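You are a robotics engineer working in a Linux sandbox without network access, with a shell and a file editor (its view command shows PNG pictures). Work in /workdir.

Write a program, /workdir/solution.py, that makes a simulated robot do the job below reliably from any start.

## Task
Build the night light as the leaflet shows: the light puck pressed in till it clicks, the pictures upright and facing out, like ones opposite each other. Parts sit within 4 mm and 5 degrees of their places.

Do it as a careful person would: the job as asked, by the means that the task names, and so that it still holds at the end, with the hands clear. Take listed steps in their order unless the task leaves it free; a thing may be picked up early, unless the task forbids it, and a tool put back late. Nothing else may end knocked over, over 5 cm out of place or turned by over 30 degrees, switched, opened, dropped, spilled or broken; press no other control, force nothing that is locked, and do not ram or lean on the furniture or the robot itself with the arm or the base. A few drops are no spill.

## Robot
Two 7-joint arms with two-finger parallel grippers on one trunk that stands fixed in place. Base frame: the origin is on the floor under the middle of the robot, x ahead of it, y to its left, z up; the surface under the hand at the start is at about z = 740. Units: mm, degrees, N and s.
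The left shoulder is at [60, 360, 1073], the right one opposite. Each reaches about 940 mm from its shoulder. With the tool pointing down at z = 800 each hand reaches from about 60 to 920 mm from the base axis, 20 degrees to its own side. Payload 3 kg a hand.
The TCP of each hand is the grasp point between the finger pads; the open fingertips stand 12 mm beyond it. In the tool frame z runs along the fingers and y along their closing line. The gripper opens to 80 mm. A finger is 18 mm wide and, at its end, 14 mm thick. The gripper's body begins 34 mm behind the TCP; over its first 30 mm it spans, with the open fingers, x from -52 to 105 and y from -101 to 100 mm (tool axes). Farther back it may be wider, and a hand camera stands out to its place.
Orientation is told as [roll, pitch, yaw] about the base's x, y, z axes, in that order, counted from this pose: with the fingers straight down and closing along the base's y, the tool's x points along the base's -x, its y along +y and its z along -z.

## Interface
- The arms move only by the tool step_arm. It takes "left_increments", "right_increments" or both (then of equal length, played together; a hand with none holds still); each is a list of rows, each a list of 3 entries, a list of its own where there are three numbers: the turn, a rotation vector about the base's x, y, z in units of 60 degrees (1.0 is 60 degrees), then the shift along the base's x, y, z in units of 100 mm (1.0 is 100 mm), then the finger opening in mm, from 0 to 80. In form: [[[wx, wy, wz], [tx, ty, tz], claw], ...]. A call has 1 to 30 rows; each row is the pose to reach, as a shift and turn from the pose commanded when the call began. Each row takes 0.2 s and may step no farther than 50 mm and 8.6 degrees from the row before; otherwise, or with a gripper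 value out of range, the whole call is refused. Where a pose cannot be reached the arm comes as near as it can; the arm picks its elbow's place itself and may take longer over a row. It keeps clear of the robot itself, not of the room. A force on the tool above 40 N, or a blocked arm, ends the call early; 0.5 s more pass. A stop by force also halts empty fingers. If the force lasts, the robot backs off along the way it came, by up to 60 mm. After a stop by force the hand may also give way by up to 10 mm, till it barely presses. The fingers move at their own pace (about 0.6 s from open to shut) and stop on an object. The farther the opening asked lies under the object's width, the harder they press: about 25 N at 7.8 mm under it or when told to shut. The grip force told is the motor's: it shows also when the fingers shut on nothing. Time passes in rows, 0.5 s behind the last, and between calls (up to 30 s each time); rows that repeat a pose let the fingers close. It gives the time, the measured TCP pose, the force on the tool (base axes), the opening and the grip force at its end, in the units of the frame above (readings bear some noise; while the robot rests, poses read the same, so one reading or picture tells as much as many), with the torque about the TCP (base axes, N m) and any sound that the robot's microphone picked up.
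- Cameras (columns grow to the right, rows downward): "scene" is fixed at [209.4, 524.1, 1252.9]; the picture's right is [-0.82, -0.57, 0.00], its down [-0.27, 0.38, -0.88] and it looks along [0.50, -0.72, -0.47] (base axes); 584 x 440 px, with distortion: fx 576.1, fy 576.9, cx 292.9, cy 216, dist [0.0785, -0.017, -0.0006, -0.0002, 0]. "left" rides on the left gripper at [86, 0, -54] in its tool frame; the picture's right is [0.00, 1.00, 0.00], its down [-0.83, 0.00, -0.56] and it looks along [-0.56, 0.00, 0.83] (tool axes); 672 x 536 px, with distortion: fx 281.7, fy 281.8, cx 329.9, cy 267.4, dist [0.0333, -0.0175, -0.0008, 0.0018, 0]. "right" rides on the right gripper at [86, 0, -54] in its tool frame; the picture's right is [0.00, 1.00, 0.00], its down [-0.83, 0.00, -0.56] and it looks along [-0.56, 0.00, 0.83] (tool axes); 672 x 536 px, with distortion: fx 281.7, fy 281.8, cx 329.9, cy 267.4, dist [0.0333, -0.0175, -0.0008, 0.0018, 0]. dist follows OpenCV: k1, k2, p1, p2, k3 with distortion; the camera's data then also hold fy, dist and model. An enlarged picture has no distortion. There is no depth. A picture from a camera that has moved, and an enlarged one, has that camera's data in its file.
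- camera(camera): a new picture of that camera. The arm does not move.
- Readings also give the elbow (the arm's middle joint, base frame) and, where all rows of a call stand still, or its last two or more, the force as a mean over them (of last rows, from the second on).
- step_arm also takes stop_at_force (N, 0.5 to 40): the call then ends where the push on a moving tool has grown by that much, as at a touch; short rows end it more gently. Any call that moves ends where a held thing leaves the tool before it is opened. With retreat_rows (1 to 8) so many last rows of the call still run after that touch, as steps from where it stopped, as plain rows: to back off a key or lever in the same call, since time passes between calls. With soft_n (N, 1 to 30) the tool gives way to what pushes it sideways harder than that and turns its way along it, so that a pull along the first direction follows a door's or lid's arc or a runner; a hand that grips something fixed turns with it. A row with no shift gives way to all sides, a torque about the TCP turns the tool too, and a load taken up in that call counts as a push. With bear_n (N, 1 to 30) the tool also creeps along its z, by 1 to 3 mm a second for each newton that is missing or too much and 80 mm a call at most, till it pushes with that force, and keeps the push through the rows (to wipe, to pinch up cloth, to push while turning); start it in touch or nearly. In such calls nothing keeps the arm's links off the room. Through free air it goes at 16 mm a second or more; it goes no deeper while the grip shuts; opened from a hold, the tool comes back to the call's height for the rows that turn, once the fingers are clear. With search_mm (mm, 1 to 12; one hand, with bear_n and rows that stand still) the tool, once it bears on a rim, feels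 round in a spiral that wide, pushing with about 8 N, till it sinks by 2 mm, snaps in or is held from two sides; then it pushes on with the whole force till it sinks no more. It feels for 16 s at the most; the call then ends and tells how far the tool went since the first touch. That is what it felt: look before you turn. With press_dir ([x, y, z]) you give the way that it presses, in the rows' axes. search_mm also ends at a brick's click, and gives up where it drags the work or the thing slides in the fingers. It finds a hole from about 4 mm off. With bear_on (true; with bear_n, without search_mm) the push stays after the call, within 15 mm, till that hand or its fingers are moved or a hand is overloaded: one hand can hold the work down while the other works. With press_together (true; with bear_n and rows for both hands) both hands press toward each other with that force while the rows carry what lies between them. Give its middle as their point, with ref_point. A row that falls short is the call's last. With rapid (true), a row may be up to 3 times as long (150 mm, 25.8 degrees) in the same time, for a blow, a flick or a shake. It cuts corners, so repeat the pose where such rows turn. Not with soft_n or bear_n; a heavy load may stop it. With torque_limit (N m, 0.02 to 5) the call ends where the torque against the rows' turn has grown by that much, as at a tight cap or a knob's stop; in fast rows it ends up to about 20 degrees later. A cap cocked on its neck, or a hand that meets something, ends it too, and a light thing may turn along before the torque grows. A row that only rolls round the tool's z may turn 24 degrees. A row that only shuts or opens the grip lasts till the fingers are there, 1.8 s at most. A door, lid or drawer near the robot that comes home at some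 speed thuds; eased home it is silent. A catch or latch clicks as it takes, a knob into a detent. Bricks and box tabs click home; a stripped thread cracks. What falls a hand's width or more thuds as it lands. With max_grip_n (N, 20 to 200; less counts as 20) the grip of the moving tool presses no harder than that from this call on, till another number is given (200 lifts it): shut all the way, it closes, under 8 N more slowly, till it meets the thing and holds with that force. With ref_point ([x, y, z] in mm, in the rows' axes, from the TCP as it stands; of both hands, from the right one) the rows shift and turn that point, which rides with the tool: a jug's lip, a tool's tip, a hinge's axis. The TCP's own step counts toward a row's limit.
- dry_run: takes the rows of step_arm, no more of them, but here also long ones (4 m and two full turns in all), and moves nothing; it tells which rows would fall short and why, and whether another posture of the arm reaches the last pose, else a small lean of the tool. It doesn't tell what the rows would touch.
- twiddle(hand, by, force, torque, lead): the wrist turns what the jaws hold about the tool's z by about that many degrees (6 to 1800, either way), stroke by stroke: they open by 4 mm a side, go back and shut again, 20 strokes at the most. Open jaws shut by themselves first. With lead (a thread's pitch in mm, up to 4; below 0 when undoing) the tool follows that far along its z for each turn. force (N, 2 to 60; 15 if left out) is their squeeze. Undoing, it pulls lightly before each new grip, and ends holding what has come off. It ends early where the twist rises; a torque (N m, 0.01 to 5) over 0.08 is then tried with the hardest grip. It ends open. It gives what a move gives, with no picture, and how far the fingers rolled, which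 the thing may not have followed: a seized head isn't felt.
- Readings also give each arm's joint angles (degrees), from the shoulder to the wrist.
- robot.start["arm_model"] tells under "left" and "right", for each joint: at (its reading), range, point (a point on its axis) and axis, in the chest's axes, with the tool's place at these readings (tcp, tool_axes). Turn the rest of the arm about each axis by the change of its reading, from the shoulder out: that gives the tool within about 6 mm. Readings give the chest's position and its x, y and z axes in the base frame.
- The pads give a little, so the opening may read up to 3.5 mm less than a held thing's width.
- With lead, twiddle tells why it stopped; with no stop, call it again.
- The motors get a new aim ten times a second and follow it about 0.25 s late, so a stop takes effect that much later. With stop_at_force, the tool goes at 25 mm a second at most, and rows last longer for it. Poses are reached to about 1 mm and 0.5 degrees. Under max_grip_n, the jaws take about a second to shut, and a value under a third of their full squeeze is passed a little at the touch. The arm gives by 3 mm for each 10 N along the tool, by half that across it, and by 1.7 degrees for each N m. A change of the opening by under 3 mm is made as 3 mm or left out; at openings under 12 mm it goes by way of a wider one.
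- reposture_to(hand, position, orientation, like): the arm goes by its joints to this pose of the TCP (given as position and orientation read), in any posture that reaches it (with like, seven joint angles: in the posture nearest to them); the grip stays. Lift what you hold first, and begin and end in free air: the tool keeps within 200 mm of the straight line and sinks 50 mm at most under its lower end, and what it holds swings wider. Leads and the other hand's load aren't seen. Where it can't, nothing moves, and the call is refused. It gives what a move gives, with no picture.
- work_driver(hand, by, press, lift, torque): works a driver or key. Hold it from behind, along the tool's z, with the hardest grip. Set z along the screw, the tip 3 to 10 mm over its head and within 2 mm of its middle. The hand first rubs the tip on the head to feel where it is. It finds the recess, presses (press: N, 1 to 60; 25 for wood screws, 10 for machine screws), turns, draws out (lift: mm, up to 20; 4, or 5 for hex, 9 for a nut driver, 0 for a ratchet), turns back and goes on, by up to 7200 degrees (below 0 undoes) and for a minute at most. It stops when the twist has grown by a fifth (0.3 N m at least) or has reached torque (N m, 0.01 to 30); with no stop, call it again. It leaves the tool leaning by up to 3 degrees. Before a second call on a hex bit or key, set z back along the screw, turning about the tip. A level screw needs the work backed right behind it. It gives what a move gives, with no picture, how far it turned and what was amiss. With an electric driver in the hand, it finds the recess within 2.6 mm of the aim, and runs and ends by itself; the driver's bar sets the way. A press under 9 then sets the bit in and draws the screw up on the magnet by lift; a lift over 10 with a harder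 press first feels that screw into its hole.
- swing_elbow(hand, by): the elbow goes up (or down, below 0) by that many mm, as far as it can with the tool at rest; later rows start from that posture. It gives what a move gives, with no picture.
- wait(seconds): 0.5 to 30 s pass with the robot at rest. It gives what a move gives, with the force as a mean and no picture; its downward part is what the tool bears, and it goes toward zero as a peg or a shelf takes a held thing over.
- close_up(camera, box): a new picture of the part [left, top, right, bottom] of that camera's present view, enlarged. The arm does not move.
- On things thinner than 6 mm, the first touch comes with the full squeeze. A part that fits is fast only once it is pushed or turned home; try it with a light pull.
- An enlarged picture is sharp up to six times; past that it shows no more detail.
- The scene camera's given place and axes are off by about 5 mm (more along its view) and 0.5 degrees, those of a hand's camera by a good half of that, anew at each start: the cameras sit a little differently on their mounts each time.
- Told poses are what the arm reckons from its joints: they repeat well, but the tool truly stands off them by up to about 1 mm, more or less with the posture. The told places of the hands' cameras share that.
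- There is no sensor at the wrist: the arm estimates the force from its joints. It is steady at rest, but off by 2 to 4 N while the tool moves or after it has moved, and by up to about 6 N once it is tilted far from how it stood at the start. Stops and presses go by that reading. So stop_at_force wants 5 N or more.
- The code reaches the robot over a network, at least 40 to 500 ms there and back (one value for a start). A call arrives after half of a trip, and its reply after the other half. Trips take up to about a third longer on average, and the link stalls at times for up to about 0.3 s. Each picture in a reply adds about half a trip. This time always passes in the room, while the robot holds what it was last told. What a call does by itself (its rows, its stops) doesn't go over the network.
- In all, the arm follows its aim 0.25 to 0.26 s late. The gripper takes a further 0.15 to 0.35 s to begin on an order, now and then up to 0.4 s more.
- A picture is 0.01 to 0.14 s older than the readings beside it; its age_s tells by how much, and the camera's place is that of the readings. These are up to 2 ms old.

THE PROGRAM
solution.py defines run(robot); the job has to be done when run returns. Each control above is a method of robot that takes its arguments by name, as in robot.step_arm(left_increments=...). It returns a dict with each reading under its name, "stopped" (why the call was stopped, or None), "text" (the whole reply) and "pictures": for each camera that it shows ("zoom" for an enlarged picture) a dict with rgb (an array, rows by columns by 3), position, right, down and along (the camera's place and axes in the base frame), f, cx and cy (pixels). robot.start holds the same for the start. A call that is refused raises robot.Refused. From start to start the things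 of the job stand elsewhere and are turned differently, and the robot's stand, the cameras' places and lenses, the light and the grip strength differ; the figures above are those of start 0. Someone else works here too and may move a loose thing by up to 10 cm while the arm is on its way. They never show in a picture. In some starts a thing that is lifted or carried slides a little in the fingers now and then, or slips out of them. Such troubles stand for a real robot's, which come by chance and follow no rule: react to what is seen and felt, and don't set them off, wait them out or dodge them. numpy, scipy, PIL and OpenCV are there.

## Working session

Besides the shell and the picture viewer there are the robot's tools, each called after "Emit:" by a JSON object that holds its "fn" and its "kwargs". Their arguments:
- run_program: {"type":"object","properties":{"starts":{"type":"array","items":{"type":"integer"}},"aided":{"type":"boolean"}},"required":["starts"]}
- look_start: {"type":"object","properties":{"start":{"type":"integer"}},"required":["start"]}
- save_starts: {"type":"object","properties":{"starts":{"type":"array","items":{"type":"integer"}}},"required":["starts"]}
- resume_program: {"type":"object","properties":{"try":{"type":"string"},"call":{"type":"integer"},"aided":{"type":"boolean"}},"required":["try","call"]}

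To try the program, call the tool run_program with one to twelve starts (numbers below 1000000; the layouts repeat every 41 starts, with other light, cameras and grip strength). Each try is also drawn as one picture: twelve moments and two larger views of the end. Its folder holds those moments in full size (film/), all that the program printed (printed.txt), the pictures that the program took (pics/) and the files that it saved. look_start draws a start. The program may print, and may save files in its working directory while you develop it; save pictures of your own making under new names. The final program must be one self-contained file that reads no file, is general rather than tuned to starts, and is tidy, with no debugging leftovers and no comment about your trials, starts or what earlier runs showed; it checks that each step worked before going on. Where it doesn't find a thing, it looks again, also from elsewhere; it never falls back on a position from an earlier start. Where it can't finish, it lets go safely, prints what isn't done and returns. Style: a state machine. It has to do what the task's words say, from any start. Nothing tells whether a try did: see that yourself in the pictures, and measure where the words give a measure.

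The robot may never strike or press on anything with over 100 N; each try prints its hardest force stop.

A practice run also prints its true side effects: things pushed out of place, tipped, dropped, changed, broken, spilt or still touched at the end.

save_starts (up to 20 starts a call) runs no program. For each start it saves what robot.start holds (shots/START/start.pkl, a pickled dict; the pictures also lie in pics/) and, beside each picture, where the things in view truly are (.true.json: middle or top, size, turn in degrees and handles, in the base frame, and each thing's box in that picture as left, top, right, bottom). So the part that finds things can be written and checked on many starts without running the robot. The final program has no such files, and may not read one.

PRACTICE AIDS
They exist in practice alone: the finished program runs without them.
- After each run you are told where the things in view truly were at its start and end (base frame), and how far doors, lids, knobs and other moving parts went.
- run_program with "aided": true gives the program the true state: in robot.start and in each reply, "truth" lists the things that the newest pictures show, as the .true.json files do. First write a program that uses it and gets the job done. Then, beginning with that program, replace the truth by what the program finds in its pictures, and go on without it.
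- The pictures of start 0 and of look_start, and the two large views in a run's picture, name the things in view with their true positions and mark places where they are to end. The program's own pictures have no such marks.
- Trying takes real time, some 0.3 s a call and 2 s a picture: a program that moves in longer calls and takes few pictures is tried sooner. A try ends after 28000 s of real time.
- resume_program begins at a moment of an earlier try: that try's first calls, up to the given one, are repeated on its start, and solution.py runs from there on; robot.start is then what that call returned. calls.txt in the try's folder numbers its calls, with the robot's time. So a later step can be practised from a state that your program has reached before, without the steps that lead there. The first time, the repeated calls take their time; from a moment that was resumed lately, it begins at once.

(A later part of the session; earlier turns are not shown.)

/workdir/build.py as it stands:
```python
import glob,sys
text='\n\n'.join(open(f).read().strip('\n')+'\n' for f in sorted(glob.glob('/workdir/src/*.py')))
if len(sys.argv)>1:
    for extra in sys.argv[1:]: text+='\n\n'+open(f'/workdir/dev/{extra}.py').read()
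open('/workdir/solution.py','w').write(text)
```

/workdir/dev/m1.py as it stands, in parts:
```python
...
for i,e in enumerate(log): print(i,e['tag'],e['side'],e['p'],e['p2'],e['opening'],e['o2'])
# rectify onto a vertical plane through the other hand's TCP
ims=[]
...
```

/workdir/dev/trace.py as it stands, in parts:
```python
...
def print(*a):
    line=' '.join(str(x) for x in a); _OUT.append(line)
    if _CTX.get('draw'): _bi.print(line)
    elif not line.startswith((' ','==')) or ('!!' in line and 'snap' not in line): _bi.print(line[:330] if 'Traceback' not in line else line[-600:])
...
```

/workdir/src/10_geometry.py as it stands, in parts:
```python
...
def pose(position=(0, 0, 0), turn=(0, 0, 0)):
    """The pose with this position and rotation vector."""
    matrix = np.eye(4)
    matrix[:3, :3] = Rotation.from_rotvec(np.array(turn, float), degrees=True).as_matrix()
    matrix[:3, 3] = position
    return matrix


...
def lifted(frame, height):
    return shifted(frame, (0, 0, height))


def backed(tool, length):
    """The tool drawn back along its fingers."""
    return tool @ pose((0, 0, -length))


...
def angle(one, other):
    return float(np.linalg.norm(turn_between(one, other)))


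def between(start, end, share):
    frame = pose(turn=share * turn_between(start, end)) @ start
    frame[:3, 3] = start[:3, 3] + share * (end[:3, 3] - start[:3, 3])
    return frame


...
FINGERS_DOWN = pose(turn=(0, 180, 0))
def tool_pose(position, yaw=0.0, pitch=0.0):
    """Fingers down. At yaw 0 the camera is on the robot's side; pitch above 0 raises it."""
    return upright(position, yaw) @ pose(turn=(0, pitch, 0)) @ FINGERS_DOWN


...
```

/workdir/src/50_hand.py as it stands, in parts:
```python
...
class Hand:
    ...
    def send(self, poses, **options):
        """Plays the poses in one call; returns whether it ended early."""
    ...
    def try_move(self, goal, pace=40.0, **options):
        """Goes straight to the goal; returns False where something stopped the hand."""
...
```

Emit:
{"fn": "run_program", "kwargs": {"starts": [7078,7201,7202,7203,7204,7205], "aided": true}}

```text
start 7078: the program ran to its end; ended at 1293 s after 642 calls; force stops 0; side effects: none; picture: runs/054_start7078/film.png
truly, at the start (base frame, mm): lamp base middle [682.0, -88.0, 750.0], turned -18.0 degrees; yellow diffuser middle [666.0, 57.0, 772.0], turned 85.0 degrees; lamp post middle [741.0, 192.0, 794.0], turned -88.0 degrees; lamp post middle [743.0, 148.0, 794.0], turned -88.0 degrees; lamp post middle [744.0, 104.0, 794.0], turned -88.0 degrees; lamp post middle [746.0, 60.0, 794.0], turned -88.0 degrees; whale panel middle [751.0, -262.0, 785.0], turned -84.0 degrees; jellyfish panel middle [705.0, -267.0, 785.0], turned -84.0 degrees; jellyfish panel middle [614.0, -277.0, 785.0], turned -84.0 degrees; whale panel middle [660.0, -272.0, 785.0], turned -84.0 degrees; lamp roof middle [695.0, -387.0, 768.0], turned -84.0 degrees;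 light puck middle [647.0, 162.0, 761.0], turned -88.0 degrees; beige lamp tray middle [689.0, 124.0, 749.0], turned -88.0 degrees; green lamp tray middle [690.0, -335.0, 751.0], turned -84.0 degrees; night light leaflet middle [1003.0, -54.0, 873.0], turned -86.0 degrees
truly, at the end (base frame, mm): lamp base middle [652.0, -72.0, 750.0], turned -19.0 degrees; yellow diffuser middle [652.0, -73.0, 800.0], turned 83.0 degrees; lamp post middle [624.0, -17.0, 796.0], turned -108.0 degrees; lamp post middle [596.0, -100.0, 796.0], turned -20.0 degrees; lamp post middle [707.0, -44.0, 796.0], turned -19.0 degrees; lamp post middle [680.0, -128.0, 796.0], turned -19.0 degrees; whale panel middle [493.0, -150.0, 741.0], turned 90.0 degrees; jellyfish panel middle [611.0, -58.0, 801.0], turned -108.0 degrees; jellyfish panel middle [693.0, -86.0, 801.0], turned 72.0 degrees; whale panel middle [639.0, -114.0, 801.0], turned -19.0 degrees; lamp roof middle [693.0, -387.0, 768.0], turned -84.0 degrees; light puck middle [652.0, -72.0, 771.0], turned -76.0 degrees; green lamp tray middle [688.0, -335.0, 751.0], turned -84.0 degrees
LOCATE: the puck is not where it was
  !![341] r [ 739.2 -233.4  946.3] [ 0.1  0.  96. ] F [ 1.1 -1.  -0.3] o 8.1 0.1   thud q [-19  38  37  91 -25  60 -71]
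CARRY: DROPPED panel u 0.91
SEEK panel [ 788.7 -234.2  753.2] tilt 107 true ([788.0, -234.0, 754.0], 107)
TAKE_BY_EDGES: the right hand was stopped on its way
SEEK panel [ 788.7 -234.3  752.8] tilt 107 true ([788.0, -234.0, 754.0], 107)
TAKE_BY_EDGES: the right hand was stopped on its way
SEEK panel [ 788.7 -234.5  753. ] tilt 107 true ([788.0, -234.0, 754.0], 107)
TAKE_BY_EDGES: the right hand was stopped on its way
SEEK panel [ 788.4 -234.1  753.5] tilt 107 true ([788.0, -234.0, 754.0], 107)
TAKE_BY_EDGES: the right hand was stopped on its way
SEEK panel [ 788.6 -234.3  752.8] tilt 107 true ([788.0, -234.0, 754.0], 107)
SEEK panel [ 492.9 -150.1  740.8] tilt 90 true ([493.0, -150.0, 741.0], 90)
TAKE_BY_FACES: it found no way there; nothing moved
SEEK panel [ 492.9 -150.5  741.2] tilt 90 true ([493.0, -150.0, 741.0], 90)
TAKE_BY_FACES: it found no way there; nothing moved
SEEK panel [ 492.8 -150.3  740.9] tilt 90 true ([493.0, -150.0, 741.0], 90)
Not fitted: panel, roof

start 7201: the program ran to its end; ended at 1206 s after 577 calls; force stops 0; side effects: none; picture: runs/054_start7201/film.png
truly, at the start (base frame, mm): lamp base middle [682.0, -88.0, 750.0], turned -18.0 degrees; yellow diffuser middle [666.0, 57.0, 772.0], turned 85.0 degrees; lamp post middle [741.0, 192.0, 794.0], turned -88.0 degrees; lamp post middle [743.0, 148.0, 794.0], turned -88.0 degrees; lamp post middle [744.0, 104.0, 794.0], turned -88.0 degrees; lamp post middle [746.0, 60.0, 794.0], turned -88.0 degrees; whale panel middle [751.0, -262.0, 785.0], turned -84.0 degrees; jellyfish panel middle [705.0, -267.0, 785.0], turned -84.0 degrees; jellyfish panel middle [614.0, -277.0, 785.0], turned -84.0 degrees; whale panel middle [660.0, -272.0, 785.0], turned -84.0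 degrees; lamp roof middle [695.0, -387.0, 768.0], turned -84.0 degrees; light puck middle [647.0, 162.0, 761.0], turned -88.0 degrees; green lamp tray middle [690.0, -335.0, 751.0], turned -84.0 degrees; beige lamp tray middle [689.0, 124.0, 749.0], turned -88.0 degrees
truly, at the end (base frame, mm): lamp base middle [652.0, -71.0, 750.0], turned -19.0 degrees; yellow diffuser middle [652.0, -71.0, 800.0], turned 81.0 degrees; lamp post middle [624.0, -15.0, 796.0], turned -109.0 degrees; lamp post middle [596.0, -98.0, 796.0], turned -19.0 degrees; lamp post middle [708.0, -43.0, 796.0], turned -20.0 degrees; lamp post middle [679.0, -126.0, 796.0], turned -19.0 degrees; whale panel middle [637.0, -112.0, 801.0], turned -20.0 degrees; jellyfish panel middle [610.0, -56.0, 801.0], turned -109.0 degrees; jellyfish panel middle [639.0, -292.0, 796.0], turned -83.0 degrees; whale panel middle [661.0, -272.0, 785.0], turned -84.0 degrees; lamp roof middle [696.0, -387.0, 768.0], turned -84.0 degrees; light puck middle [652.0, -71.0, 771.0], turned -95.0 degrees; green lamp tray middle [690.0, -335.0, 751.0], turned -84.0 degrees
CARRY: DROPPED panel u 0.13
SEEK panel [ 639.  -292.3  796.2] tilt 34 true ([638.0, -292.0, 796.0], 34)
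LOCATE: the right hand has no way to get at the panel
SEEK panel [ 639.6 -291.8  796. ] tilt 34 true ([639.0, -292.0, 796.0], 34)
LOCATE: the right hand has no way to get at the panel
SEEK panel [ 639.9 -291.9  796.4] tilt 34 true ([639.0, -292.0, 796.0], 34)
LOCATE: the right hand has no way to get at the panel
SEEK panel [ 639.7 -292.2  796.1] tilt 34 true ([639.0, -292.0, 796.0], 34)
LOCATE: the right hand has no way to get at the panel
SEEK panel [ 639.6 -292.2  796.6] tilt 34 true ([639.0, -292.0, 796.0], 34)
LOCATE: the right hand has no way to get at the panel
SEEK panel [ 639.6 -292.2  796.3] tilt 34 true ([639.0, -292.0, 796.0], 34)
LOCATE: the right hand has no way to get at the panel
SEEK panel [ 639.7 -292.1  796.3] tilt 34 true ([639.0, -292.0, 796.0], 34)
LOCATE: the right hand has no way to get at the panel
SEEK panel [ 639.6 -292.1  796.5] tilt 34 true ([639.0, -292.0, 796.0], 34)
Not fitted: panel, panel, roof

start 7202: the program ran to its end; ended at 1207 s after 615 calls; force stops 0; side effects: none; picture: runs/054_start7202/film.png
truly, at the start (base frame, mm): lamp base middle [715.0, -35.0, 750.0], turned 156.0 degrees; yellow diffuser middle [721.0, 120.0, 772.0], turned -119.0 degrees; lamp post middle [788.0, 248.0, 794.0], turned -95.0 degrees; lamp post middle [784.0, 204.0, 794.0], turned -95.0 degrees; lamp post middle [780.0, 160.0, 794.0], turned -95.0 degrees; lamp post middle [776.0, 117.0, 794.0], turned -95.0 degrees; whale panel middle [810.0, -239.0, 785.0], turned -99.0 degrees; jellyfish panel middle [765.0, -232.0, 785.0], turned -99.0 degrees; jellyfish panel middle [674.0, -219.0, 785.0], turned -99.0 degrees; whale panel middle [719.0, -226.0, 785.0], turned -99.0 degrees; lamp roof middle [724.0, -346.0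, 768.0], turned -99.0 degrees; light puck middle [691.0, 231.0, 761.0], turned -95.0 degrees; beige lamp tray middle [727.0, 187.0, 749.0], turned -95.0 degrees; green lamp tray middle [732.0, -294.0, 751.0], turned -99.0 degrees
truly, at the end (base frame, mm): lamp base middle [645.0, -56.0, 750.0], turned 127.0 degrees; yellow diffuser middle [645.0, -56.0, 800.0], turned -127.0 degrees; lamp post middle [653.0, 5.0, 796.0], turned -142.0 degrees; lamp post middle [583.0, -48.0, 796.0], turned -53.0 degrees; lamp post middle [707.0, -65.0, 796.0], turned -54.0 degrees; lamp post middle [636.0, -118.0, 796.0], turned -52.0 degrees; whale panel middle [681.0, -29.0, 801.0], turned 127.0 degrees; jellyfish panel middle [741.0, -2.0, 779.0], turned -98.0 degrees; jellyfish panel middle [671.0, -92.0, 801.0], turned 37.0 degrees; whale panel middle [609.0, -82.0, 801.0], turned -53.0 degrees; lamp roof middle [724.0, -346.0, 768.0], turned -99.0 degrees; light puck middle [645.0, -56.0, 771.0], turned -103.0 degrees
MAKE_ROOM: the base is not where it was
  !![305] r [ 719.4 -169.2  945.1] [ 0.1  0.1 81.5] F [-2.3 -1.   1.6] o 8.0 0.0   thud q [ 15  31   1  93  -1  56 -65]
CARRY: DROPPED panel u 0.92
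SEEK panel [740.4  -1.3 779.5] tilt 90 true ([741.0, -2.0, 779.0], 90)
TAKE_BY_EDGES: there is no room for the fingers beside the panel
SEEK panel [740.6  -1.5 779.6] tilt 90 true ([741.0, -2.0, 779.0], 90)
TAKE_BY_EDGES: there is no room for the fingers beside the panel
SEEK panel [740.5  -1.8 780. ] tilt 90 true ([741.0, -2.0, 779.0], 90)
TAKE_BY_EDGES: there is no room for the fingers beside the panel
SEEK panel [740.3  -1.5 779.9] tilt 90 true ([741.0, -2.0, 779.0], 90)
TAKE_BY_EDGES: there is no room for the fingers beside the panel
SEEK panel [740.2  -1.5 779.8] tilt 90 true ([741.0, -2.0, 779.0], 90)
TAKE_BY_EDGES: there is no room for the fingers beside the panel
SEEK panel [740.7  -1.7 780.1] tilt 90 true ([741.0, -2.0, 779.0], 90)
TAKE_BY_EDGES: there is no room for the fingers beside the panel
SEEK panel [740.4  -1.7 780. ] tilt 90 true ([741.0, -2.0, 779.0], 90)
TAKE_BY_EDGES: there is no room for the fingers beside the panel
SEEK panel [740.6  -1.7 780. ] tilt 90 true ([741.0, -2.0, 779.0], 90)
Not fitted: panel, roof

start 7203: the program ran to its end; ended at 1627 s after 795 calls; force stops 0; side effects: none; picture: runs/054_start7203/film.png
truly, at the start (base frame, mm): lamp base middle [661.0, -38.0, 750.0], turned -76.0 degrees; yellow diffuser middle [565.0, 201.0, 772.0], turned 81.0 degrees; lamp post middle [681.0, 245.0, 794.0], turned -86.0 degrees; lamp post middle [684.0, 201.0, 794.0], turned -86.0 degrees; lamp post middle [687.0, 157.0, 794.0], turned -86.0 degrees; lamp post middle [691.0, 113.0, 794.0], turned -86.0 degrees; whale panel middle [700.0, -237.0, 785.0], turned -79.0 degrees; jellyfish panel middle [655.0, -246.0, 785.0], turned -79.0 degrees; jellyfish panel middle [564.0, -263.0, 785.0], turned -79.0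 degrees; whale panel middle [610.0, -254.0, 785.0], turned -79.0 degrees; lamp roof middle [654.0, -366.0, 768.0], turned -79.0 degrees; light puck middle [635.0, 210.0, 761.0], turned -7.0 degrees; green lamp tray middle [645.0, -315.0, 751.0], turned -79.0 degrees; beige lamp tray middle [631.0, 175.0, 749.0], turned -86.0 degrees
truly, at the end (base frame, mm): lamp base middle [667.0, -40.0, 750.0], turned -75.0 degrees; yellow diffuser middle [667.0, -40.0, 800.0], turned 81.0 degrees; lamp post middle [613.0, -9.0, 796.0], turned -76.0 degrees; lamp post middle [636.0, -94.0, 796.0], turned 13.0 degrees; lamp post middle [698.0, 14.0, 796.0], turned 15.0 degrees; lamp post middle [721.0, -70.0, 796.0], turned 15.0 degrees; whale panel middle [656.0, 3.0, 801.0], turned -165.0 degrees; jellyfish panel middle [625.0, -51.0, 801.0], turned -74.0 degrees; jellyfish panel middle [442.0, -149.0, 741.0], turned 90.0 degrees; whale panel middle [680.0, -82.0, 801.0], turned 15.0 degrees; lamp roof middle [654.0, -365.0, 768.0], turned -78.0 degrees; green lamp tray middle [644.0, -314.0, 751.0], turned -78.0 degrees; beige lamp tray middle [631.0, 175.0, 749.0], turned -86.0 degrees
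  !![231] r [ 626.8 -160.   945.8] [  0.2   0.1 101. ] F [-1.1 -0.4  0.9] o 7.9 0.0   thud q [  9  18  11 115  -5  48 -78]
CARRY: DROPPED panel u 0.80
SEEK panel [612.6 -73.  780.4] tilt 5 true ([613.0, -76.0, 779.0], 90)
LOCATE: the right hand has no way to get at the panel
SEEK panel [613.4 -75.7 778.5] tilt 90 true ([613.0, -76.0, 779.0], 90)
ALIGN: the panel would not line up
ALIGN: the posts are not where they were
SEEK panel [ 652.5 -244.4  785.7] tilt 1 true ([654.0, -244.0, 785.0], 0)
LOCATE: the panel was not made out
SEEK panel [608.3 -75.4 776. ] tilt 90 true ([609.0, -76.0, 777.0], 90)
LOCATE: the panel was not made out
SEEK panel [608.3 -75.4 776. ] tilt 90 true ([625.0, -51.0, 801.0], 0)
SEEK: the panel was not made out
SEEK panel [560.1 -89.1 742. ] tilt 90 true ([561.0, -89.0, 741.0], 90)
SEEK panel [ 440.5 -148.5  742. ] tilt 89 true ([442.0, -149.0, 741.0], 90)
TAKE_BY_FACES: it found no way there; nothing moved
SEEK panel [ 440.7 -147.9  742.5] tilt 89 true ([442.0, -149.0, 741.0], 90)
TAKE_BY_FACES: it found no way there; nothing moved
SEEK panel [ 441.9 -148.5  740.3] tilt 90 true ([442.0, -149.0, 741.0], 90)
TAKE_BY_FACES: it found no way there; nothing moved
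Not fitted: panel, roof

start 7204: the program ran to its end; ended at 1194 s after 611 calls; force stops 0; side effects: none; picture: runs/054_start7204/film.png
truly, at the start (base frame, mm): lamp base middle [721.0, 16.0, 750.0], turned 3.0 degrees; yellow diffuser middle [696.0, 171.0, 772.0], turned 8.0 degrees; lamp post middle [786.0, 296.0, 794.0], turned -90.0 degrees; lamp post middle [786.0, 252.0, 794.0], turned -90.0 degrees; lamp post middle [786.0, 208.0, 794.0], turned -90.0 degrees; lamp post middle [786.0, 164.0, 794.0], turned -90.0 degrees; whale panel middle [813.0, -166.0, 785.0], turned -100.0 degrees; jellyfish panel middle [767.0, -159.0, 785.0], turned -100.0 degrees; jellyfish panel middle [677.0, -143.0, 785.0], turned -100.0 degrees; whale panel middle [722.0, -151.0, 785.0], turned -100.0 degrees; lamp roof middle [725.0, -271.0, 768.0], turned -100.0 degrees; light puck middle [691.0, 270.0, 761.0], turned -90.0 degrees; beige lamp tray middle [731.0, 230.0, 749.0], turned -90.0 degrees; green lamp tray middle [734.0, -220.0, 751.0], turned -100.0 degrees
truly, at the end (base frame, mm): lamp base middle [700.0, 17.0, 750.0], turned 21.0 degrees; yellow diffuser middle [699.0, 17.0, 800.0], turned -1.0 degrees; lamp post middle [643.0, 42.0, 796.0], turned -69.0 degrees; lamp post middle [674.0, -40.0, 796.0], turned 21.0 degrees; lamp post middle [725.0, 74.0, 796.0], turned 21.0 degrees; lamp post middle [757.0, -8.0, 796.0], turned 21.0 degrees; whale panel middle [684.0, 58.0, 801.0], turned -159.0 degrees; jellyfish panel middle [714.0, -83.0, 757.0], turned -161.0 degrees; jellyfish panel middle [741.0, 33.0, 801.0], turned 112.0 degrees; whale panel middle [716.0, -24.0, 801.0], turned 21.0 degrees; lamp roof middle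 [723.0, -271.0, 768.0], turned -99.0 degrees; light puck middle [700.0, 17.0, 771.0], turned -102.0 degrees
  !![297] r [ 768.1 -158.2  897.5] [ 0.1 -0.1 81.1] F [-1.  -0.1 -2.3] o 0.0 21.1  stopped in row 2 (right hand): the held thing left the tool; the commanded pose is now the measured one  q [  5  45  15  78 -12  58 -59]
CARRY: the right hand lost its part
SEEK panel [ 765.5 -158.5  784.4] tilt 1 true ([766.0, -159.0, 785.0], 1)
  !![338] r [714.5 -83.  945. ] [-0.6  0.1 80.9] F [ 0.5  0.1 -0.7] o 8.1 0.0   thud q [  9  37  17  86 -12  59 -51]
CARRY: DROPPED panel u 0.91
SEEK panel [714.7 -82.6 755. ] tilt 74 true ([714.0, -83.0, 757.0], 75)
TAKE_BY_EDGES: there is no room for the fingers beside the panel
SEEK panel [712.  -81.9 757.1] tilt 75 true ([714.0, -83.0, 757.0], 75)
TAKE_BY_EDGES: there is no room for the fingers beside the panel
SEEK panel [714.5 -82.8 754.5] tilt 74 true ([714.0, -83.0, 757.0], 75)
TAKE_BY_EDGES: there is no room for the fingers beside the panel
SEEK panel [713.7 -82.7 755.1] tilt 74 true ([714.0, -83.0, 757.0], 75)
TAKE_BY_EDGES: there is no room for the fingers beside the panel
SEEK panel [714.1 -82.5 754.7] tilt 75 true ([714.0, -83.0, 757.0], 75)
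TAKE_BY_EDGES: there is no room for the fingers beside the panel
SEEK panel [714.1 -82.  754.1] tilt 75 true ([714.0, -83.0, 757.0], 75)
TAKE_BY_EDGES: there is no room for the fingers beside the panel
SEEK panel [714.  -82.3 754.2] tilt 75 true ([714.0, -83.0, 757.0], 75)
Not fitted: panel, roof

start 7205: the program ran to its end; ended at 1008 s after 559 calls; force stops 0; side effects: none; picture: runs/054_start7205/film.png
truly, at the start (base frame, mm): lamp base middle [611.0, -74.0, 750.0], turned 142.0 degrees; yellow diffuser middle [581.0, 62.0, 772.0], turned 175.0 degrees; lamp post middle [681.0, 197.0, 794.0], turned -85.0 degrees; lamp post middle [685.0, 153.0, 794.0], turned -85.0 degrees; lamp post middle [689.0, 109.0, 794.0], turned -85.0 degrees; lamp post middle [693.0, 65.0, 794.0], turned -85.0 degrees; whale panel middle [713.0, -307.0, 785.0], turned -106.0 degrees; jellyfish panel middle [668.0, -295.0, 785.0], turned -106.0 degrees; jellyfish panel middle [580.0, -270.0, 785.0], turned -106.0 degrees; whale panel middle [624.0, -282.0, 785.0], turned -106.0 degrees; lamp roof middle [614.0, -402.0, 768.0], turned -106.0 degrees; light puck middle [589.0, 162.0, 761.0], turned -85.0 degrees; beige lamp tray middle [632.0, 126.0, 749.0], turned -85.0 degrees; green lamp tray middle [628.0, -352.0, 751.0], turned -106.0 degrees
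truly, at the end (base frame, mm): lamp base middle [645.0, -67.0, 750.0], turned 125.0 degrees; yellow diffuser middle [645.0, -67.0, 800.0], turned 165.0 degrees; lamp post middle [655.0, -6.0, 796.0], turned -142.0 degrees; lamp post middle [583.0, -56.0, 796.0], turned -57.0 degrees; lamp post middle [706.0, -78.0, 796.0], turned -55.0 degrees; lamp post middle [634.0, -128.0, 796.0], turned -54.0 degrees; whale panel middle [438.0, -150.0, 741.0], turned 90.0 degrees; jellyfish panel middle [619.0, -32.0, 801.0], turned -145.0 degrees; jellyfish panel middle [670.0, -103.0, 801.0], turned 35.0 degrees; whale panel middle [609.0, -93.0, 801.0], turned -55.0 degrees; lamp roof middle [613.0, -401.0, 768.0], turned -105.0 degrees; green lamp tray middle [626.0, -351.0, 751.0], turned -105.0 degrees
MAKE_ROOM: the base is not where it was
CARRY: DROPPED panel u 0.50
SEEK panel [ 739.5 -390.1  745.7] tilt 85 true ([740.0, -392.0, 749.0], 87)
SEEK panel [ 437.5 -150.   741.5] tilt 90 true ([438.0, -150.0, 741.0], 90)
SEEK: the panel was not made out
SEEK panel [ 437.5 -150.   741.5] tilt 90 true ([438.0, -150.0, 741.0], 90)
SEEK: the panel was not made out
SEEK panel [ 437.5 -150.   741.5] tilt 90 true ([438.0, -150.0, 741.0], 90)
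SEEK: the panel was not made out
SEEK panel [ 437.5 -150.   741.5] tilt 90 true ([438.0, -150.0, 741.0], 90)
SEEK: the panel was not made out
SEEK panel [ 437.5 -150.   741.5] tilt 90 true ([438.0, -150.0, 741.0], 90)
SEEK: the panel was not made out
SEEK panel [ 437.5 -150.   741.5] tilt 90 true ([438.0, -150.0, 741.0], 90)
SEEK: the panel was not made out
SEEK panel [ 437.5 -150.   741.5] tilt 90 true ([438.0, -150.0, 741.0], 90)
SEEK: the panel was not made out
Not fitted: panel, roof
```

```bash
cd /workdir && python3 - <<'EOF'
import cv2,numpy as np,glob
ims=[]
for s in (7078,7201,7202,7203,7204,7205):
    f=sorted(glob.glob(f'runs/054_start{s}/pics/*zoom.png'),key=lambda f:int(f.split('/')[-1].split('_')[0]))
    for k in (-3,-1):
        im=cv2.resize(cv2.imread(f[k]),(360,288)); cv2.putText(im,str(s),(2,16),0,.6,(0,255,255),2); ims.append(im)
cv2.imwrite('/tmp/m.png',np.vstack([np.hstack(ims[i:i+4]) for i in range(0,12,4)]))
EOF
grep -n -B8 -m1 "TAKE_BY_EDGES: the right" runs/054_start7078/trace.txt | cut -c1-250; grep -A16 "== take_by_edges" runs/054_start7205/trace.txt | cut -c1-200 | head -20; grep -A3 -m1 "== take_by_faces" runs/054_start7078/trace.txt | cut -c1-200;  grep "fit\[.*PANEL" runs/054_start7205/trace.txt | tail -17 | cut -c1-200 | awk '{print $NF}' | tr '\n' ' '
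```

```text
633-    fit[376] PANEL at [ 791.53 -277.78  755.55] yaw -173.8 lean [-68.47 -66.65] moved [-1.63 -2.31  2.17] [ 0.6  -2.66  0.07] support 0.60
634-    fit[376] PANEL at [ 786.43 -274.48  751.64] yaw -175.2 lean [-91.76   5.32] moved [-6.73  0.99 -1.74] [-1.36 -0.03 -0.89] support 0.25
635-    fit[376] PANEL at [ 791.53 -277.78  755.55] yaw 6.2 lean [-68.47 -66.65] moved [-1.63 -2.31  2.17] [ 0.6  -2.66  0.07] support 0.60
636-    fit[376] PANEL at [ 786.43 -274.48  751.64] yaw 4.8 lean [-91.76   5.32] moved [-6.73  0.99 -1.74] [-1.36 -0.03 -0.89] support 0.25
637-    [377] l [ 419.5  400.  1060.8] [ 0.  -0.2  0.1] F [-0.2 -0.6 -0.4] o 79.7 0.0    q [-22 -34  14 152   9  61 -14]
638-== take_by_edges panel [377] cpu 66
639-    [378] r [ 804.5 -291.7  930.9] [ 0.1 14.8 16.2] F [ 1.4 -2.7 -2.8] o 79.9 0.1    q [  3  72  13  22 -15 101  -8]
640-    [379] r [ 804.4 -291.9  931.5] [ 0.1 14.8 16.3] F [ 0.9 -2.6 -1.9] o 79.9 0.1    q [  3  72  13  23 -15 101  -8]
641:TAKE_BY_EDGES: the right hand was stopped on its way
== take_by_edges panel [383] cpu 69
    [384] r [ 729.8 -415.3  881.5] [ 8.4  5.1 53.7] F [0.5 2.  0.4] o 79.5 0.0    q [-37  48  42  86 -32  69 -41]
    [385] r [ 731.  -415.5  798. ] [ 8.3  5.  53.8] F [ 2.2  1.4 -0.1] o 79.5 0.0    q [-34  56  38  85 -35  62 -40]
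    [386] r [ 726.  -415.   772.9] [ 8.5  4.6 54.4] F [ 1.2  1.7 -0.3] o 79.5 0.0    q [-34  58  36  86 -36  59 -40]
    fit[387] PANEL at [ 764.5  -357.23  742.26] yaw 173.0 lean [ 41.02 -77.61] moved [ 0.68 -0.72  0.05] [-0.   -0.    0.12] support 0.61
    [388] r [ 725.1 -416.1  766.1] [ 8.8  4.7 54. ] F [1.4 2.  0.2] o 79.5 0.1    q [-33  58  36  85 -36  59 -40]
    [389] r [ 724.4 -416.1  759.6] [ 8.4  4.7 53.9] F [ 0.5  1.8 -0.5] o 79.5 0.1 {'stop_at_force': 6} stopped in row 10 (right hand): the force on the tool changed by as much as was asked; the comman
    [390] r [ 724.4 -415.8  759.8] [ 8.7  4.7 54.3] F [ 1.1  1.7 -1.4] o 77.4 27.4 {'max_grip_n': 25}   q [-33  59  36  85 -36  59 -40]
    [391] r [ 723.9 -416.1  782.8] [ 8.8  4.7 53.8] F [ 0.5  0.5 -2.8] o 77.4 27.0    q [-34  56  36  86 -35  60 -40]
== put_back panel [391] cpu 69
    [392] r [ 723.8 -415.9  906.6] [ 8.4  4.6 53.8] F [ 0.9  1.8 -2.1] o 77.4 27.5    q [-38  45  42  88 -29  69 -42]
    [393] r [ 406.7 -150.5  905.5] [-0.1  0.1 -0.3] F [ 0.4  1.4 -2.9] o 77.4 27.1    q [-32 -15  67 154  24  35  14]
    [394] r [ 407.  -149.9  776.3] [-0.2 -0.2 -0.3] F [ 1.   0.7 -1.3] o 77.4 27.2    q [-14  24  35 149 -52  18  70]
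    [395] r [ 407.1 -150.   752.3] [-0.2 -0.2 -0.3] F [ 1.2  1.1 -0.8] o 77.4 26.9 {'stop_at_force': 8}   q [ -9  28  29 147 -59  16  75]
    [396] r [ 407.  -150.4  751.4] [-0.2 -0.2 -0.4] F [ 1.4  1.5 -0.8] o 80.0 0.1    q [ -9  28  29 146 -59  16  75]
== survey panel [396] cpu 69
    [397] r [ 406.1 -150.   940.1] [-0.4 -0.1 -0.2] F [ 0.2  2.  -0.2] o 80.0 0.1    q [-25 -22  59 153  27  42  12]
== take_by_faces panel [573] cpu 268
    [574] r [ 511.5 -208.7  931.2] [ -0.1  -0.1 109.8] F [-0.3 -1.2 -1.4] o 18.1 0.1    q [-18   1  37 141   0  38 -91]
    [575] r [ 420.1 -149.1 1040.4] [ 0.  -0.2  0. ] F [ 1.4 -0.1 -0.6] o 18.1 0.0    q [-21 -31  49 144  27  60   9]
TAKE_BY_FACES: it found no way there; nothing moved
0.90 0.58 0.15 0.58 0.15 0.51 0.21 0.51 0.21 0.58 0.15 0.58 0.15 0.51 0.21 0.51 0.21 
```

View /tmp/m.png

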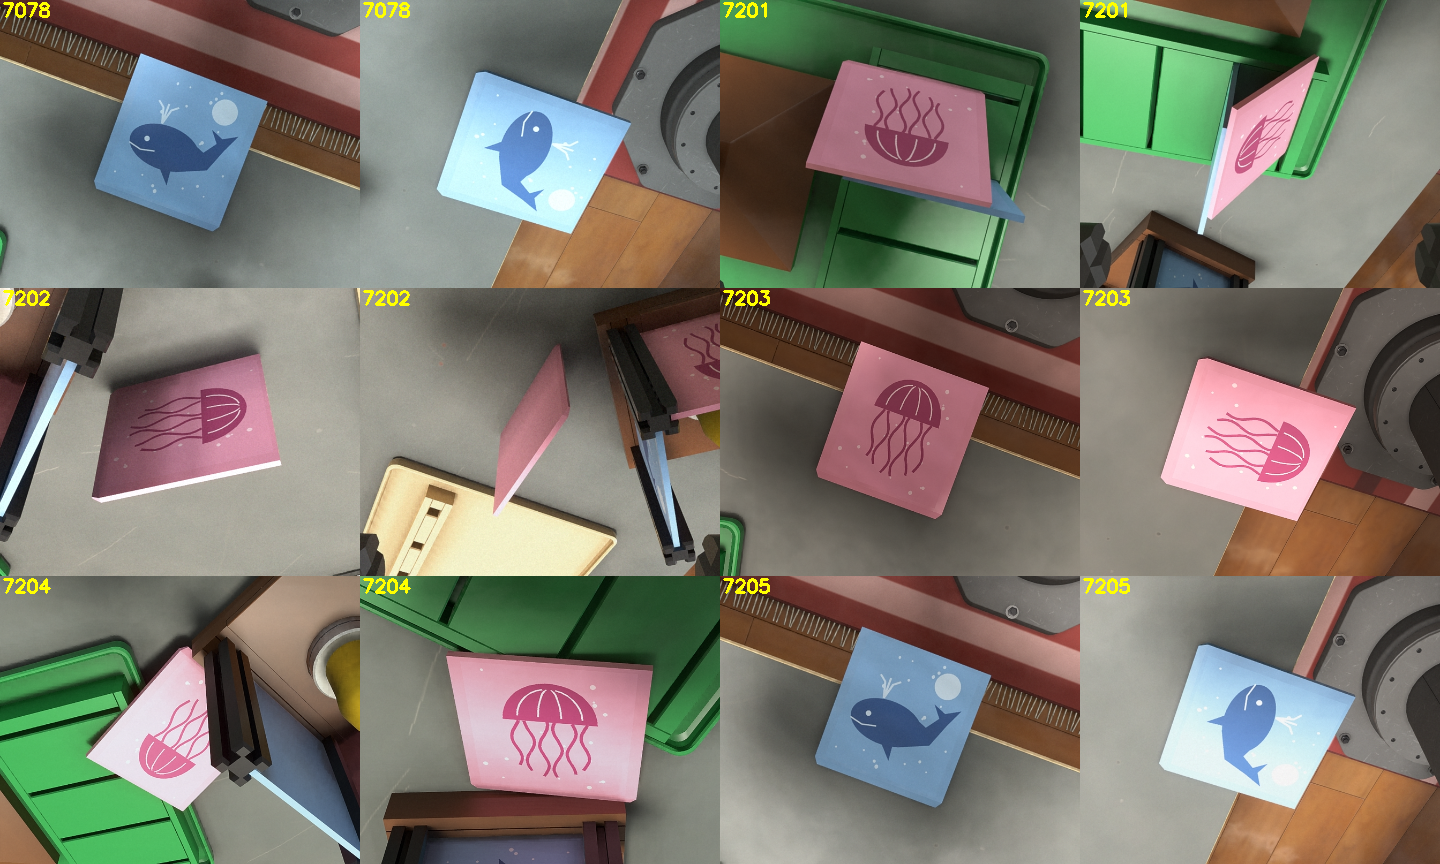

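```bash
cd /workdir && cat > dev/level.py <<'EOF'
# ---- development only ----
def run(robot):
    np.set_printoptions(precision=0,suppress=True,linewidth=200)
    h=Hand.__new__(Hand); h.robot=robot; h.side='right'; h.sign=-1; h.shoulder=np.array([60.,-360,1073]); h.roll_range=[-209,119]; h.sounds=''; h.claw=18.; h.load=None
    h.rest=tool_pose((420,-400,1060)); h.read(robot.start); last={}
    read=h.read
    def rd(r): last.update(r); read(r)
    h.read=rd
    def show(tag):
        t=[l for l in last['text'].split('\n') if 'reach' in l or 'stopp' in l]
        print(tag,h.tool[:3,3],'z',(h.tool[:3,2]*100),'q',np.array(last['right_joint angles']),'elb',np.array(last['right_elbow']),t)
    home=[9,-13,7,137,2,56,15]
    for edge in (432,):
      for y in (-150,-300):
        for yaw in (90,270):
            P=pose((edge+49,y,741.5),(0,-90,0)); G=P@tool_pose((0,0,69),yaw); B=backed(G,45); H=lifted(B,200)
            print('==',edge,y,yaw)
            for mode in ('cart','repo'):
                h.read(robot.reposture_to(hand='right',position=[420,-400,1060],orientation=[0,0,0],like=home))
                V=pose(turn=(0,90,0))@H; V[:3,3]=H[:3,3]
                h.try_move(V); show(' vertical')
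                if mode=='cart':
                    rows=[between(V,H,s) for s in np.arange(1,16)/15]
                    print('  dry',robot.dry_run(**h.rows(rows))['text'][:400].replace('\n','|'))
                    h.send(rows); show('  cart')
                else:
                    for like in (None,[55,50,0,140,-125,95,5]):
                        try:
                            o=Rotation.from_matrix((H@FINGERS_DOWN)[:3,:3]).as_euler('xyz',degrees=True).tolist()
                            h.read(robot.reposture_to(hand='right',position=H[:3,3].tolist(),orientation=o,**({'like':like} if like else {}))); show(f'  repo {like}'); break
                        except robot.Refused as e: print('  refused',like,e)
                if angle(h.tool,H)<3:
                    print('  down',robot.dry_run(**h.rows([B,G]))['text'][:300].replace('\n','|'))
EOF
python3 build.py level
```

```text
(no output)
```

Emit:
{"fn": "resume_program", "kwargs": {"try": "054_start7078", "call": 575, "aided": true}}

```text
start 7078: the program ran to its end; ended at 1169 s after 34 calls; force stops 0; side effects: none; picture: runs/055_start7078/film.png
truly, at the start (base frame, mm): lamp base middle [682.0, -88.0, 750.0], turned -18.0 degrees; yellow diffuser middle [666.0, 57.0, 772.0], turned 85.0 degrees; lamp post middle [741.0, 192.0, 794.0], turned -88.0 degrees; lamp post middle [743.0, 148.0, 794.0], turned -88.0 degrees; lamp post middle [744.0, 104.0, 794.0], turned -88.0 degrees; lamp post middle [746.0, 60.0, 794.0], turned -88.0 degrees; whale panel middle [751.0, -262.0, 785.0], turned -84.0 degrees; jellyfish panel middle [705.0, -267.0, 785.0], turned -84.0 degrees; jellyfish panel middle [614.0, -277.0, 785.0], turned -84.0 degrees; whale panel middle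 [660.0, -272.0, 785.0], turned -84.0 degrees; lamp roof middle [695.0, -387.0, 768.0], turned -84.0 degrees; light puck middle [647.0, 162.0, 761.0], turned -88.0 degrees; beige lamp tray middle [689.0, 124.0, 749.0], turned -88.0 degrees; green lamp tray middle [690.0, -335.0, 751.0], turned -84.0 degrees; night light leaflet middle [1003.0, -54.0, 873.0], turned -86.0 degrees
truly, at the end (base frame, mm): lamp base middle [652.0, -72.0, 750.0], turned -19.0 degrees; yellow diffuser middle [652.0, -73.0, 800.0], turned 83.0 degrees; lamp post middle [624.0, -17.0, 796.0], turned -108.0 degrees; lamp post middle [596.0, -100.0, 796.0], turned -20.0 degrees; lamp post middle [707.0, -44.0, 796.0], turned -19.0 degrees; lamp post middle [680.0, -128.0, 796.0], turned -19.0 degrees; whale panel middle [493.0, -150.0, 741.0], turned 90.0 degrees; jellyfish panel middle [611.0, -58.0, 801.0], turned -108.0 degrees; jellyfish panel middle [693.0, -86.0, 801.0], turned 72.0 degrees; whale panel middle [639.0, -114.0, 801.0], turned -19.0 degrees; lamp roof middle [693.0, -387.0, 768.0], turned -84.0 degrees; light puck middle [652.0, -72.0, 771.0], turned -76.0 degrees; green lamp tray middle [688.0, -335.0, 751.0], turned -84.0 degrees
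no clear posture reaches the last pose from here; it does with the tool turned by [0.0, 15.0, 0.0] degrees about the base axes)
 vertical [ 367. -150.  941.] z [  -0.    0. -100.] q [ -2. -22.  40. 159.  22.  41. 108.] elb [   1. -304. 1389.] []
  repo None [ 366. -150.  941.] z [100.   0.  -0.] q [  30.   -2.   34.  172. -116.   84.  -98.] elb [  85. -293. 1392.] []
  down right hand would fall short: row 1, 2 (row 1: the arm would meet the robot's body; short by 45.0 mm and 0.0 degrees; no clear posture reaches the last pose from here; it does with the tool turned by [0.0, 15.0, 0.0] degrees about the base axes)
== 432 -300 90
 vertical [ 366. -300.  942.] z [  -0.    0. -100.] q [ 24. -31. -15. 170. -12.  41. -71.] elb [ -17. -418. 1385.] []
  dry right hand would fall short: row 4, 5, 6, 7, 8, 9, 10, 11, 12, 13, 14, 15 (row 4: joint 4 at its end (1 is at the shoulder); short by 1.0 mm and 6.0 degrees; no clear posture reaches the last pose from here; it does with the tool turned by [0.0, 0.0, -15.0] degrees about the base axes)
  cart [ 368. -300.  942.] z [ 32.  -0. -95.] q [ -42.  -93.   79.  174.   90.   79. -126.] elb [-121.  -88. 1071.] ['right hand out of reach, approached as far as the arm can: row 4 (row 4: joint 4 at its end (1 is at the shoulder); short by 1.0 mm and 6.0 degrees)']
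 vertical [ 367. -300.  941.] z [   0.   -1. -100.] q [ 23. -30. -14. 169. -11.  41. -71.] elb [ -16. -413. 1386.] []
  refused None it found no way there; nothing moved
  refused [55, 50, 0, 140, -125, 95, 5] it found no way there; nothing moved
== 432 -300 270
 vertical [ 367. -300.  941.] z [  -0.   -1. -100.] q [ -9. -32.  25. 169.  18.  42.  88.] elb [ -37. -310. 1381.] []
  dry right hand would fall short: row 4, 5, 6, 7, 8, 9, 10, 11, 12, 13, 14, 15 (row 4: joint 4 at its end (1 is at the shoulder); short by 1.0 mm and 6.0 degrees; no clear posture reaches the last pose from here; it does with the tool turned by [0.0, 0.0, -15.0] degrees about the base axes)
  cart [ 367. -300.  941.] z [ 31.   0. -95.] q [-40. -84.  76. 174.  86.  71.  53.] elb [-125.  -97. 1127.] ['right hand out of reach, approached as far as the arm can: row 4 (row 4: joint 4 at its end (1 is at the shoulder); short by 1.0 mm and 6.0 degrees)']
 vertical [ 367. -300.  941.] z [  -0.   -1. -100.] q [ -9. -32.  24. 169.  18.  42.  88.] elb [ -36. -310. 1381.] []
  refused None it found no way there; nothing moved
  refused [55, 50, 0, 140, -125, 95, 5] it found no way there; nothing moved
```

```bash
cd /workdir && cut -c1-420 runs/055_start7078/printed.txt | head -16
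```

```text
== 432 -150 90
 vertical [ 366. -150.  942.] z [  -1.   -1. -100.] q [ 33. -18.   1. 159.   0.  39. -56.] elb [  44. -368. 1399.] []
  dry every row is in reach
  cart [ 368. -150.  942.] z [100.   1.   0.] q [  19.   -3.   44.  172. -116.   84.   82.] elb [  82. -291. 1392.] []
  down right hand would fall short: row 1, 2 (row 1: the arm would meet the robot's body; short by 46.0 mm and 0.0 degrees; no clear posture reaches the last pose from here; it does with the tool turned by [0.0, 11.0, -11.0] degrees about the base axes)
 vertical [ 367. -150.  941.] z [  -1.   -0. -100.] q [ 34. -18.   1. 159.   0.  39. -56.] elb [  45. -369. 1399.] []
  repo None [ 367. -150.  942.] z [100.  -0.   0.] q [  35.   -2.   28.  172. -116.   85.   81.] elb [  87. -293. 1392.] []
  down right hand would fall short: row 1, 2 (row 1: the arm would meet the robot's body; short by 45.0 mm and 0.0 degrees; no clear posture reaches the last pose from here; it does with the tool turned by [0.0, 11.0, -11.0] degrees about the base axes)
== 432 -150 270
 vertical [ 367. -150.  942.] z [  -0.   -0. -100.] q [ -3. -22.  40. 159.  22.  41. 109.] elb [   0. -304. 1389.] []
  dry every row is in reach
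  cart [ 367. -151.  942.] z [100.  -0.  -0.] q [-18. -99. 132. 154. 140.  -9.  82.] elb [-210. -208.  969.] []
  down right hand would fall short: row 1, 2 (row 1: the arm would meet the robot's body; short by 164.0 mm and 0.0 degrees; no clear posture reaches the last pose from here; it does with the tool turned by [0.0, 15.0, 0.0] degrees about the base axes)
 vertical [ 367. -150.  941.] z [  -0.    0. -100.] q [ -2. -22.  40. 159.  22.  41. 108.] elb [   1. -304. 1389.] []
  repo None [ 366. -150.  941.] z [100.   0.  -0.] q [  30.   -2.   34.  172. -116.   84.  -98.] elb [  85. -293. 1392.] []
  down right hand would fall short: row 1, 2 (row 1: the arm would meet the robot's body; short by 45.0 mm and 0.0 degrees; no clear posture reaches the last pose from here; it does with the tool turned by [0.0, 15.0, 0.0] degrees about the base axes)
```

```bash
cd /workdir; ls -la; ls src src_v7 dev; wc -l src/* src_v7/* dev/solution_v7_clean.py solution.py; cat build.py
```

```text
total 188
drwxr-xr-x  15 agent agent  4096 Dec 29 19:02 .
drwxr-xr-x  22 root  root   4096 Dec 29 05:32 ..
-rw-r--r--   1 agent agent   263 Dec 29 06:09 build.py
drwxr-xr-x   2 agent agent  4096 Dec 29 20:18 dev
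-rw-r--r--   1 agent agent   660 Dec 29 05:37 mont.py
drwxr-xr-x   3 agent agent  4096 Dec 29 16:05 pics
drwxr-xr-x 261 agent agent 12288 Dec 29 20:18 runs
drwxr-xr-x 162 agent agent  4096 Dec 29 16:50 shots
-rw-r--r--   1 agent agent 86436 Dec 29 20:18 solution.py
drwxr-xr-x   2 agent agent  4096 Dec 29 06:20 src
drwxr-xr-x   2 agent agent  4096 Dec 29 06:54 src_v1
drwxr-xr-x   2 agent agent  4096 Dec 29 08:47 src_v2
drwxr-xr-x   2 agent agent  4096 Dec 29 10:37 src_v3
drwxr-xr-x   2 agent agent  4096 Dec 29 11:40 src_v4
drwxr-xr-x   2 agent agent  4096 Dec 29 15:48 src_v5
drwxr-xr-x   2 agent agent  4096 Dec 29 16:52 src_v6
drwxr-xr-x   2 agent agent  4096 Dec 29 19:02 src_v7
drwxr-xr-x   3 agent agent  4096 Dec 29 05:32 start0
-rw-r--r--   1 agent agent 22608 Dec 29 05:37 truth.txt
dev:
c1.py
c2.py
c3.py
cal.pkl
close_test.py
data.py
dazzle_left.py
dazzle_right.py
drops.py
dropset.py
e1.py
e2.py
e3.py
e4.py
e5.py
explib.py
expo.py
f1.py
f2.py
far_test.py
find_test.py
fits.py
flat.py
ik.py
judge.py
knocks.py
lay.py
level.py
lib.py
lie_test.py
m1.py
m2.py
m3.py
m4.py
m5.py
m6.py
m7.py
mounts.pkl
moves.py
plan_cmp.py
plan_test.py
rec.py
replay.py
seg.py
show.py
slide_test.py
slides.py
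slip.py
solution_v2.py
solution_v4_clean.py
solution_v5_clean.py
solution_v7_clean.py
steep.py
sub.py
t_face.py
trace.py
twist.py

src:
10_geometry.py
20_shapes.py
30_vision.py
40_finding.py
50_hand.py
60_job.py

src_v7:
10_geometry.py
20_shapes.py
30_vision.py
40_finding.py
50_hand.py
60_job.py
   116 src/10_geometry.py
   143 src/20_shapes.py
   198 src/30_vision.py
   109 src/40_finding.py
   205 src/50_hand.py
   931 src/60_job.py
   111 src_v7/10_geometry.py
   143 src_v7/20_shapes.py
   198 src_v7/30_vision.py
   109 src_v7/40_finding.py
   198 src_v7/50_hand.py
   845 src_v7/60_job.py
  1611 dev/solution_v7_clean.py
  1744 solution.py
  6661 total
import glob,sys
text='\n\n'.join(open(f).read().strip('\n')+'\n' for f in sorted(glob.glob('/workdir/src/*.py')))
if len(sys.argv)>1:
    for extra in sys.argv[1:]: text+='\n\n'+open(f'/workdir/dev/{extra}.py').read()
open('/workdir/solution.py','w').write(text)
```

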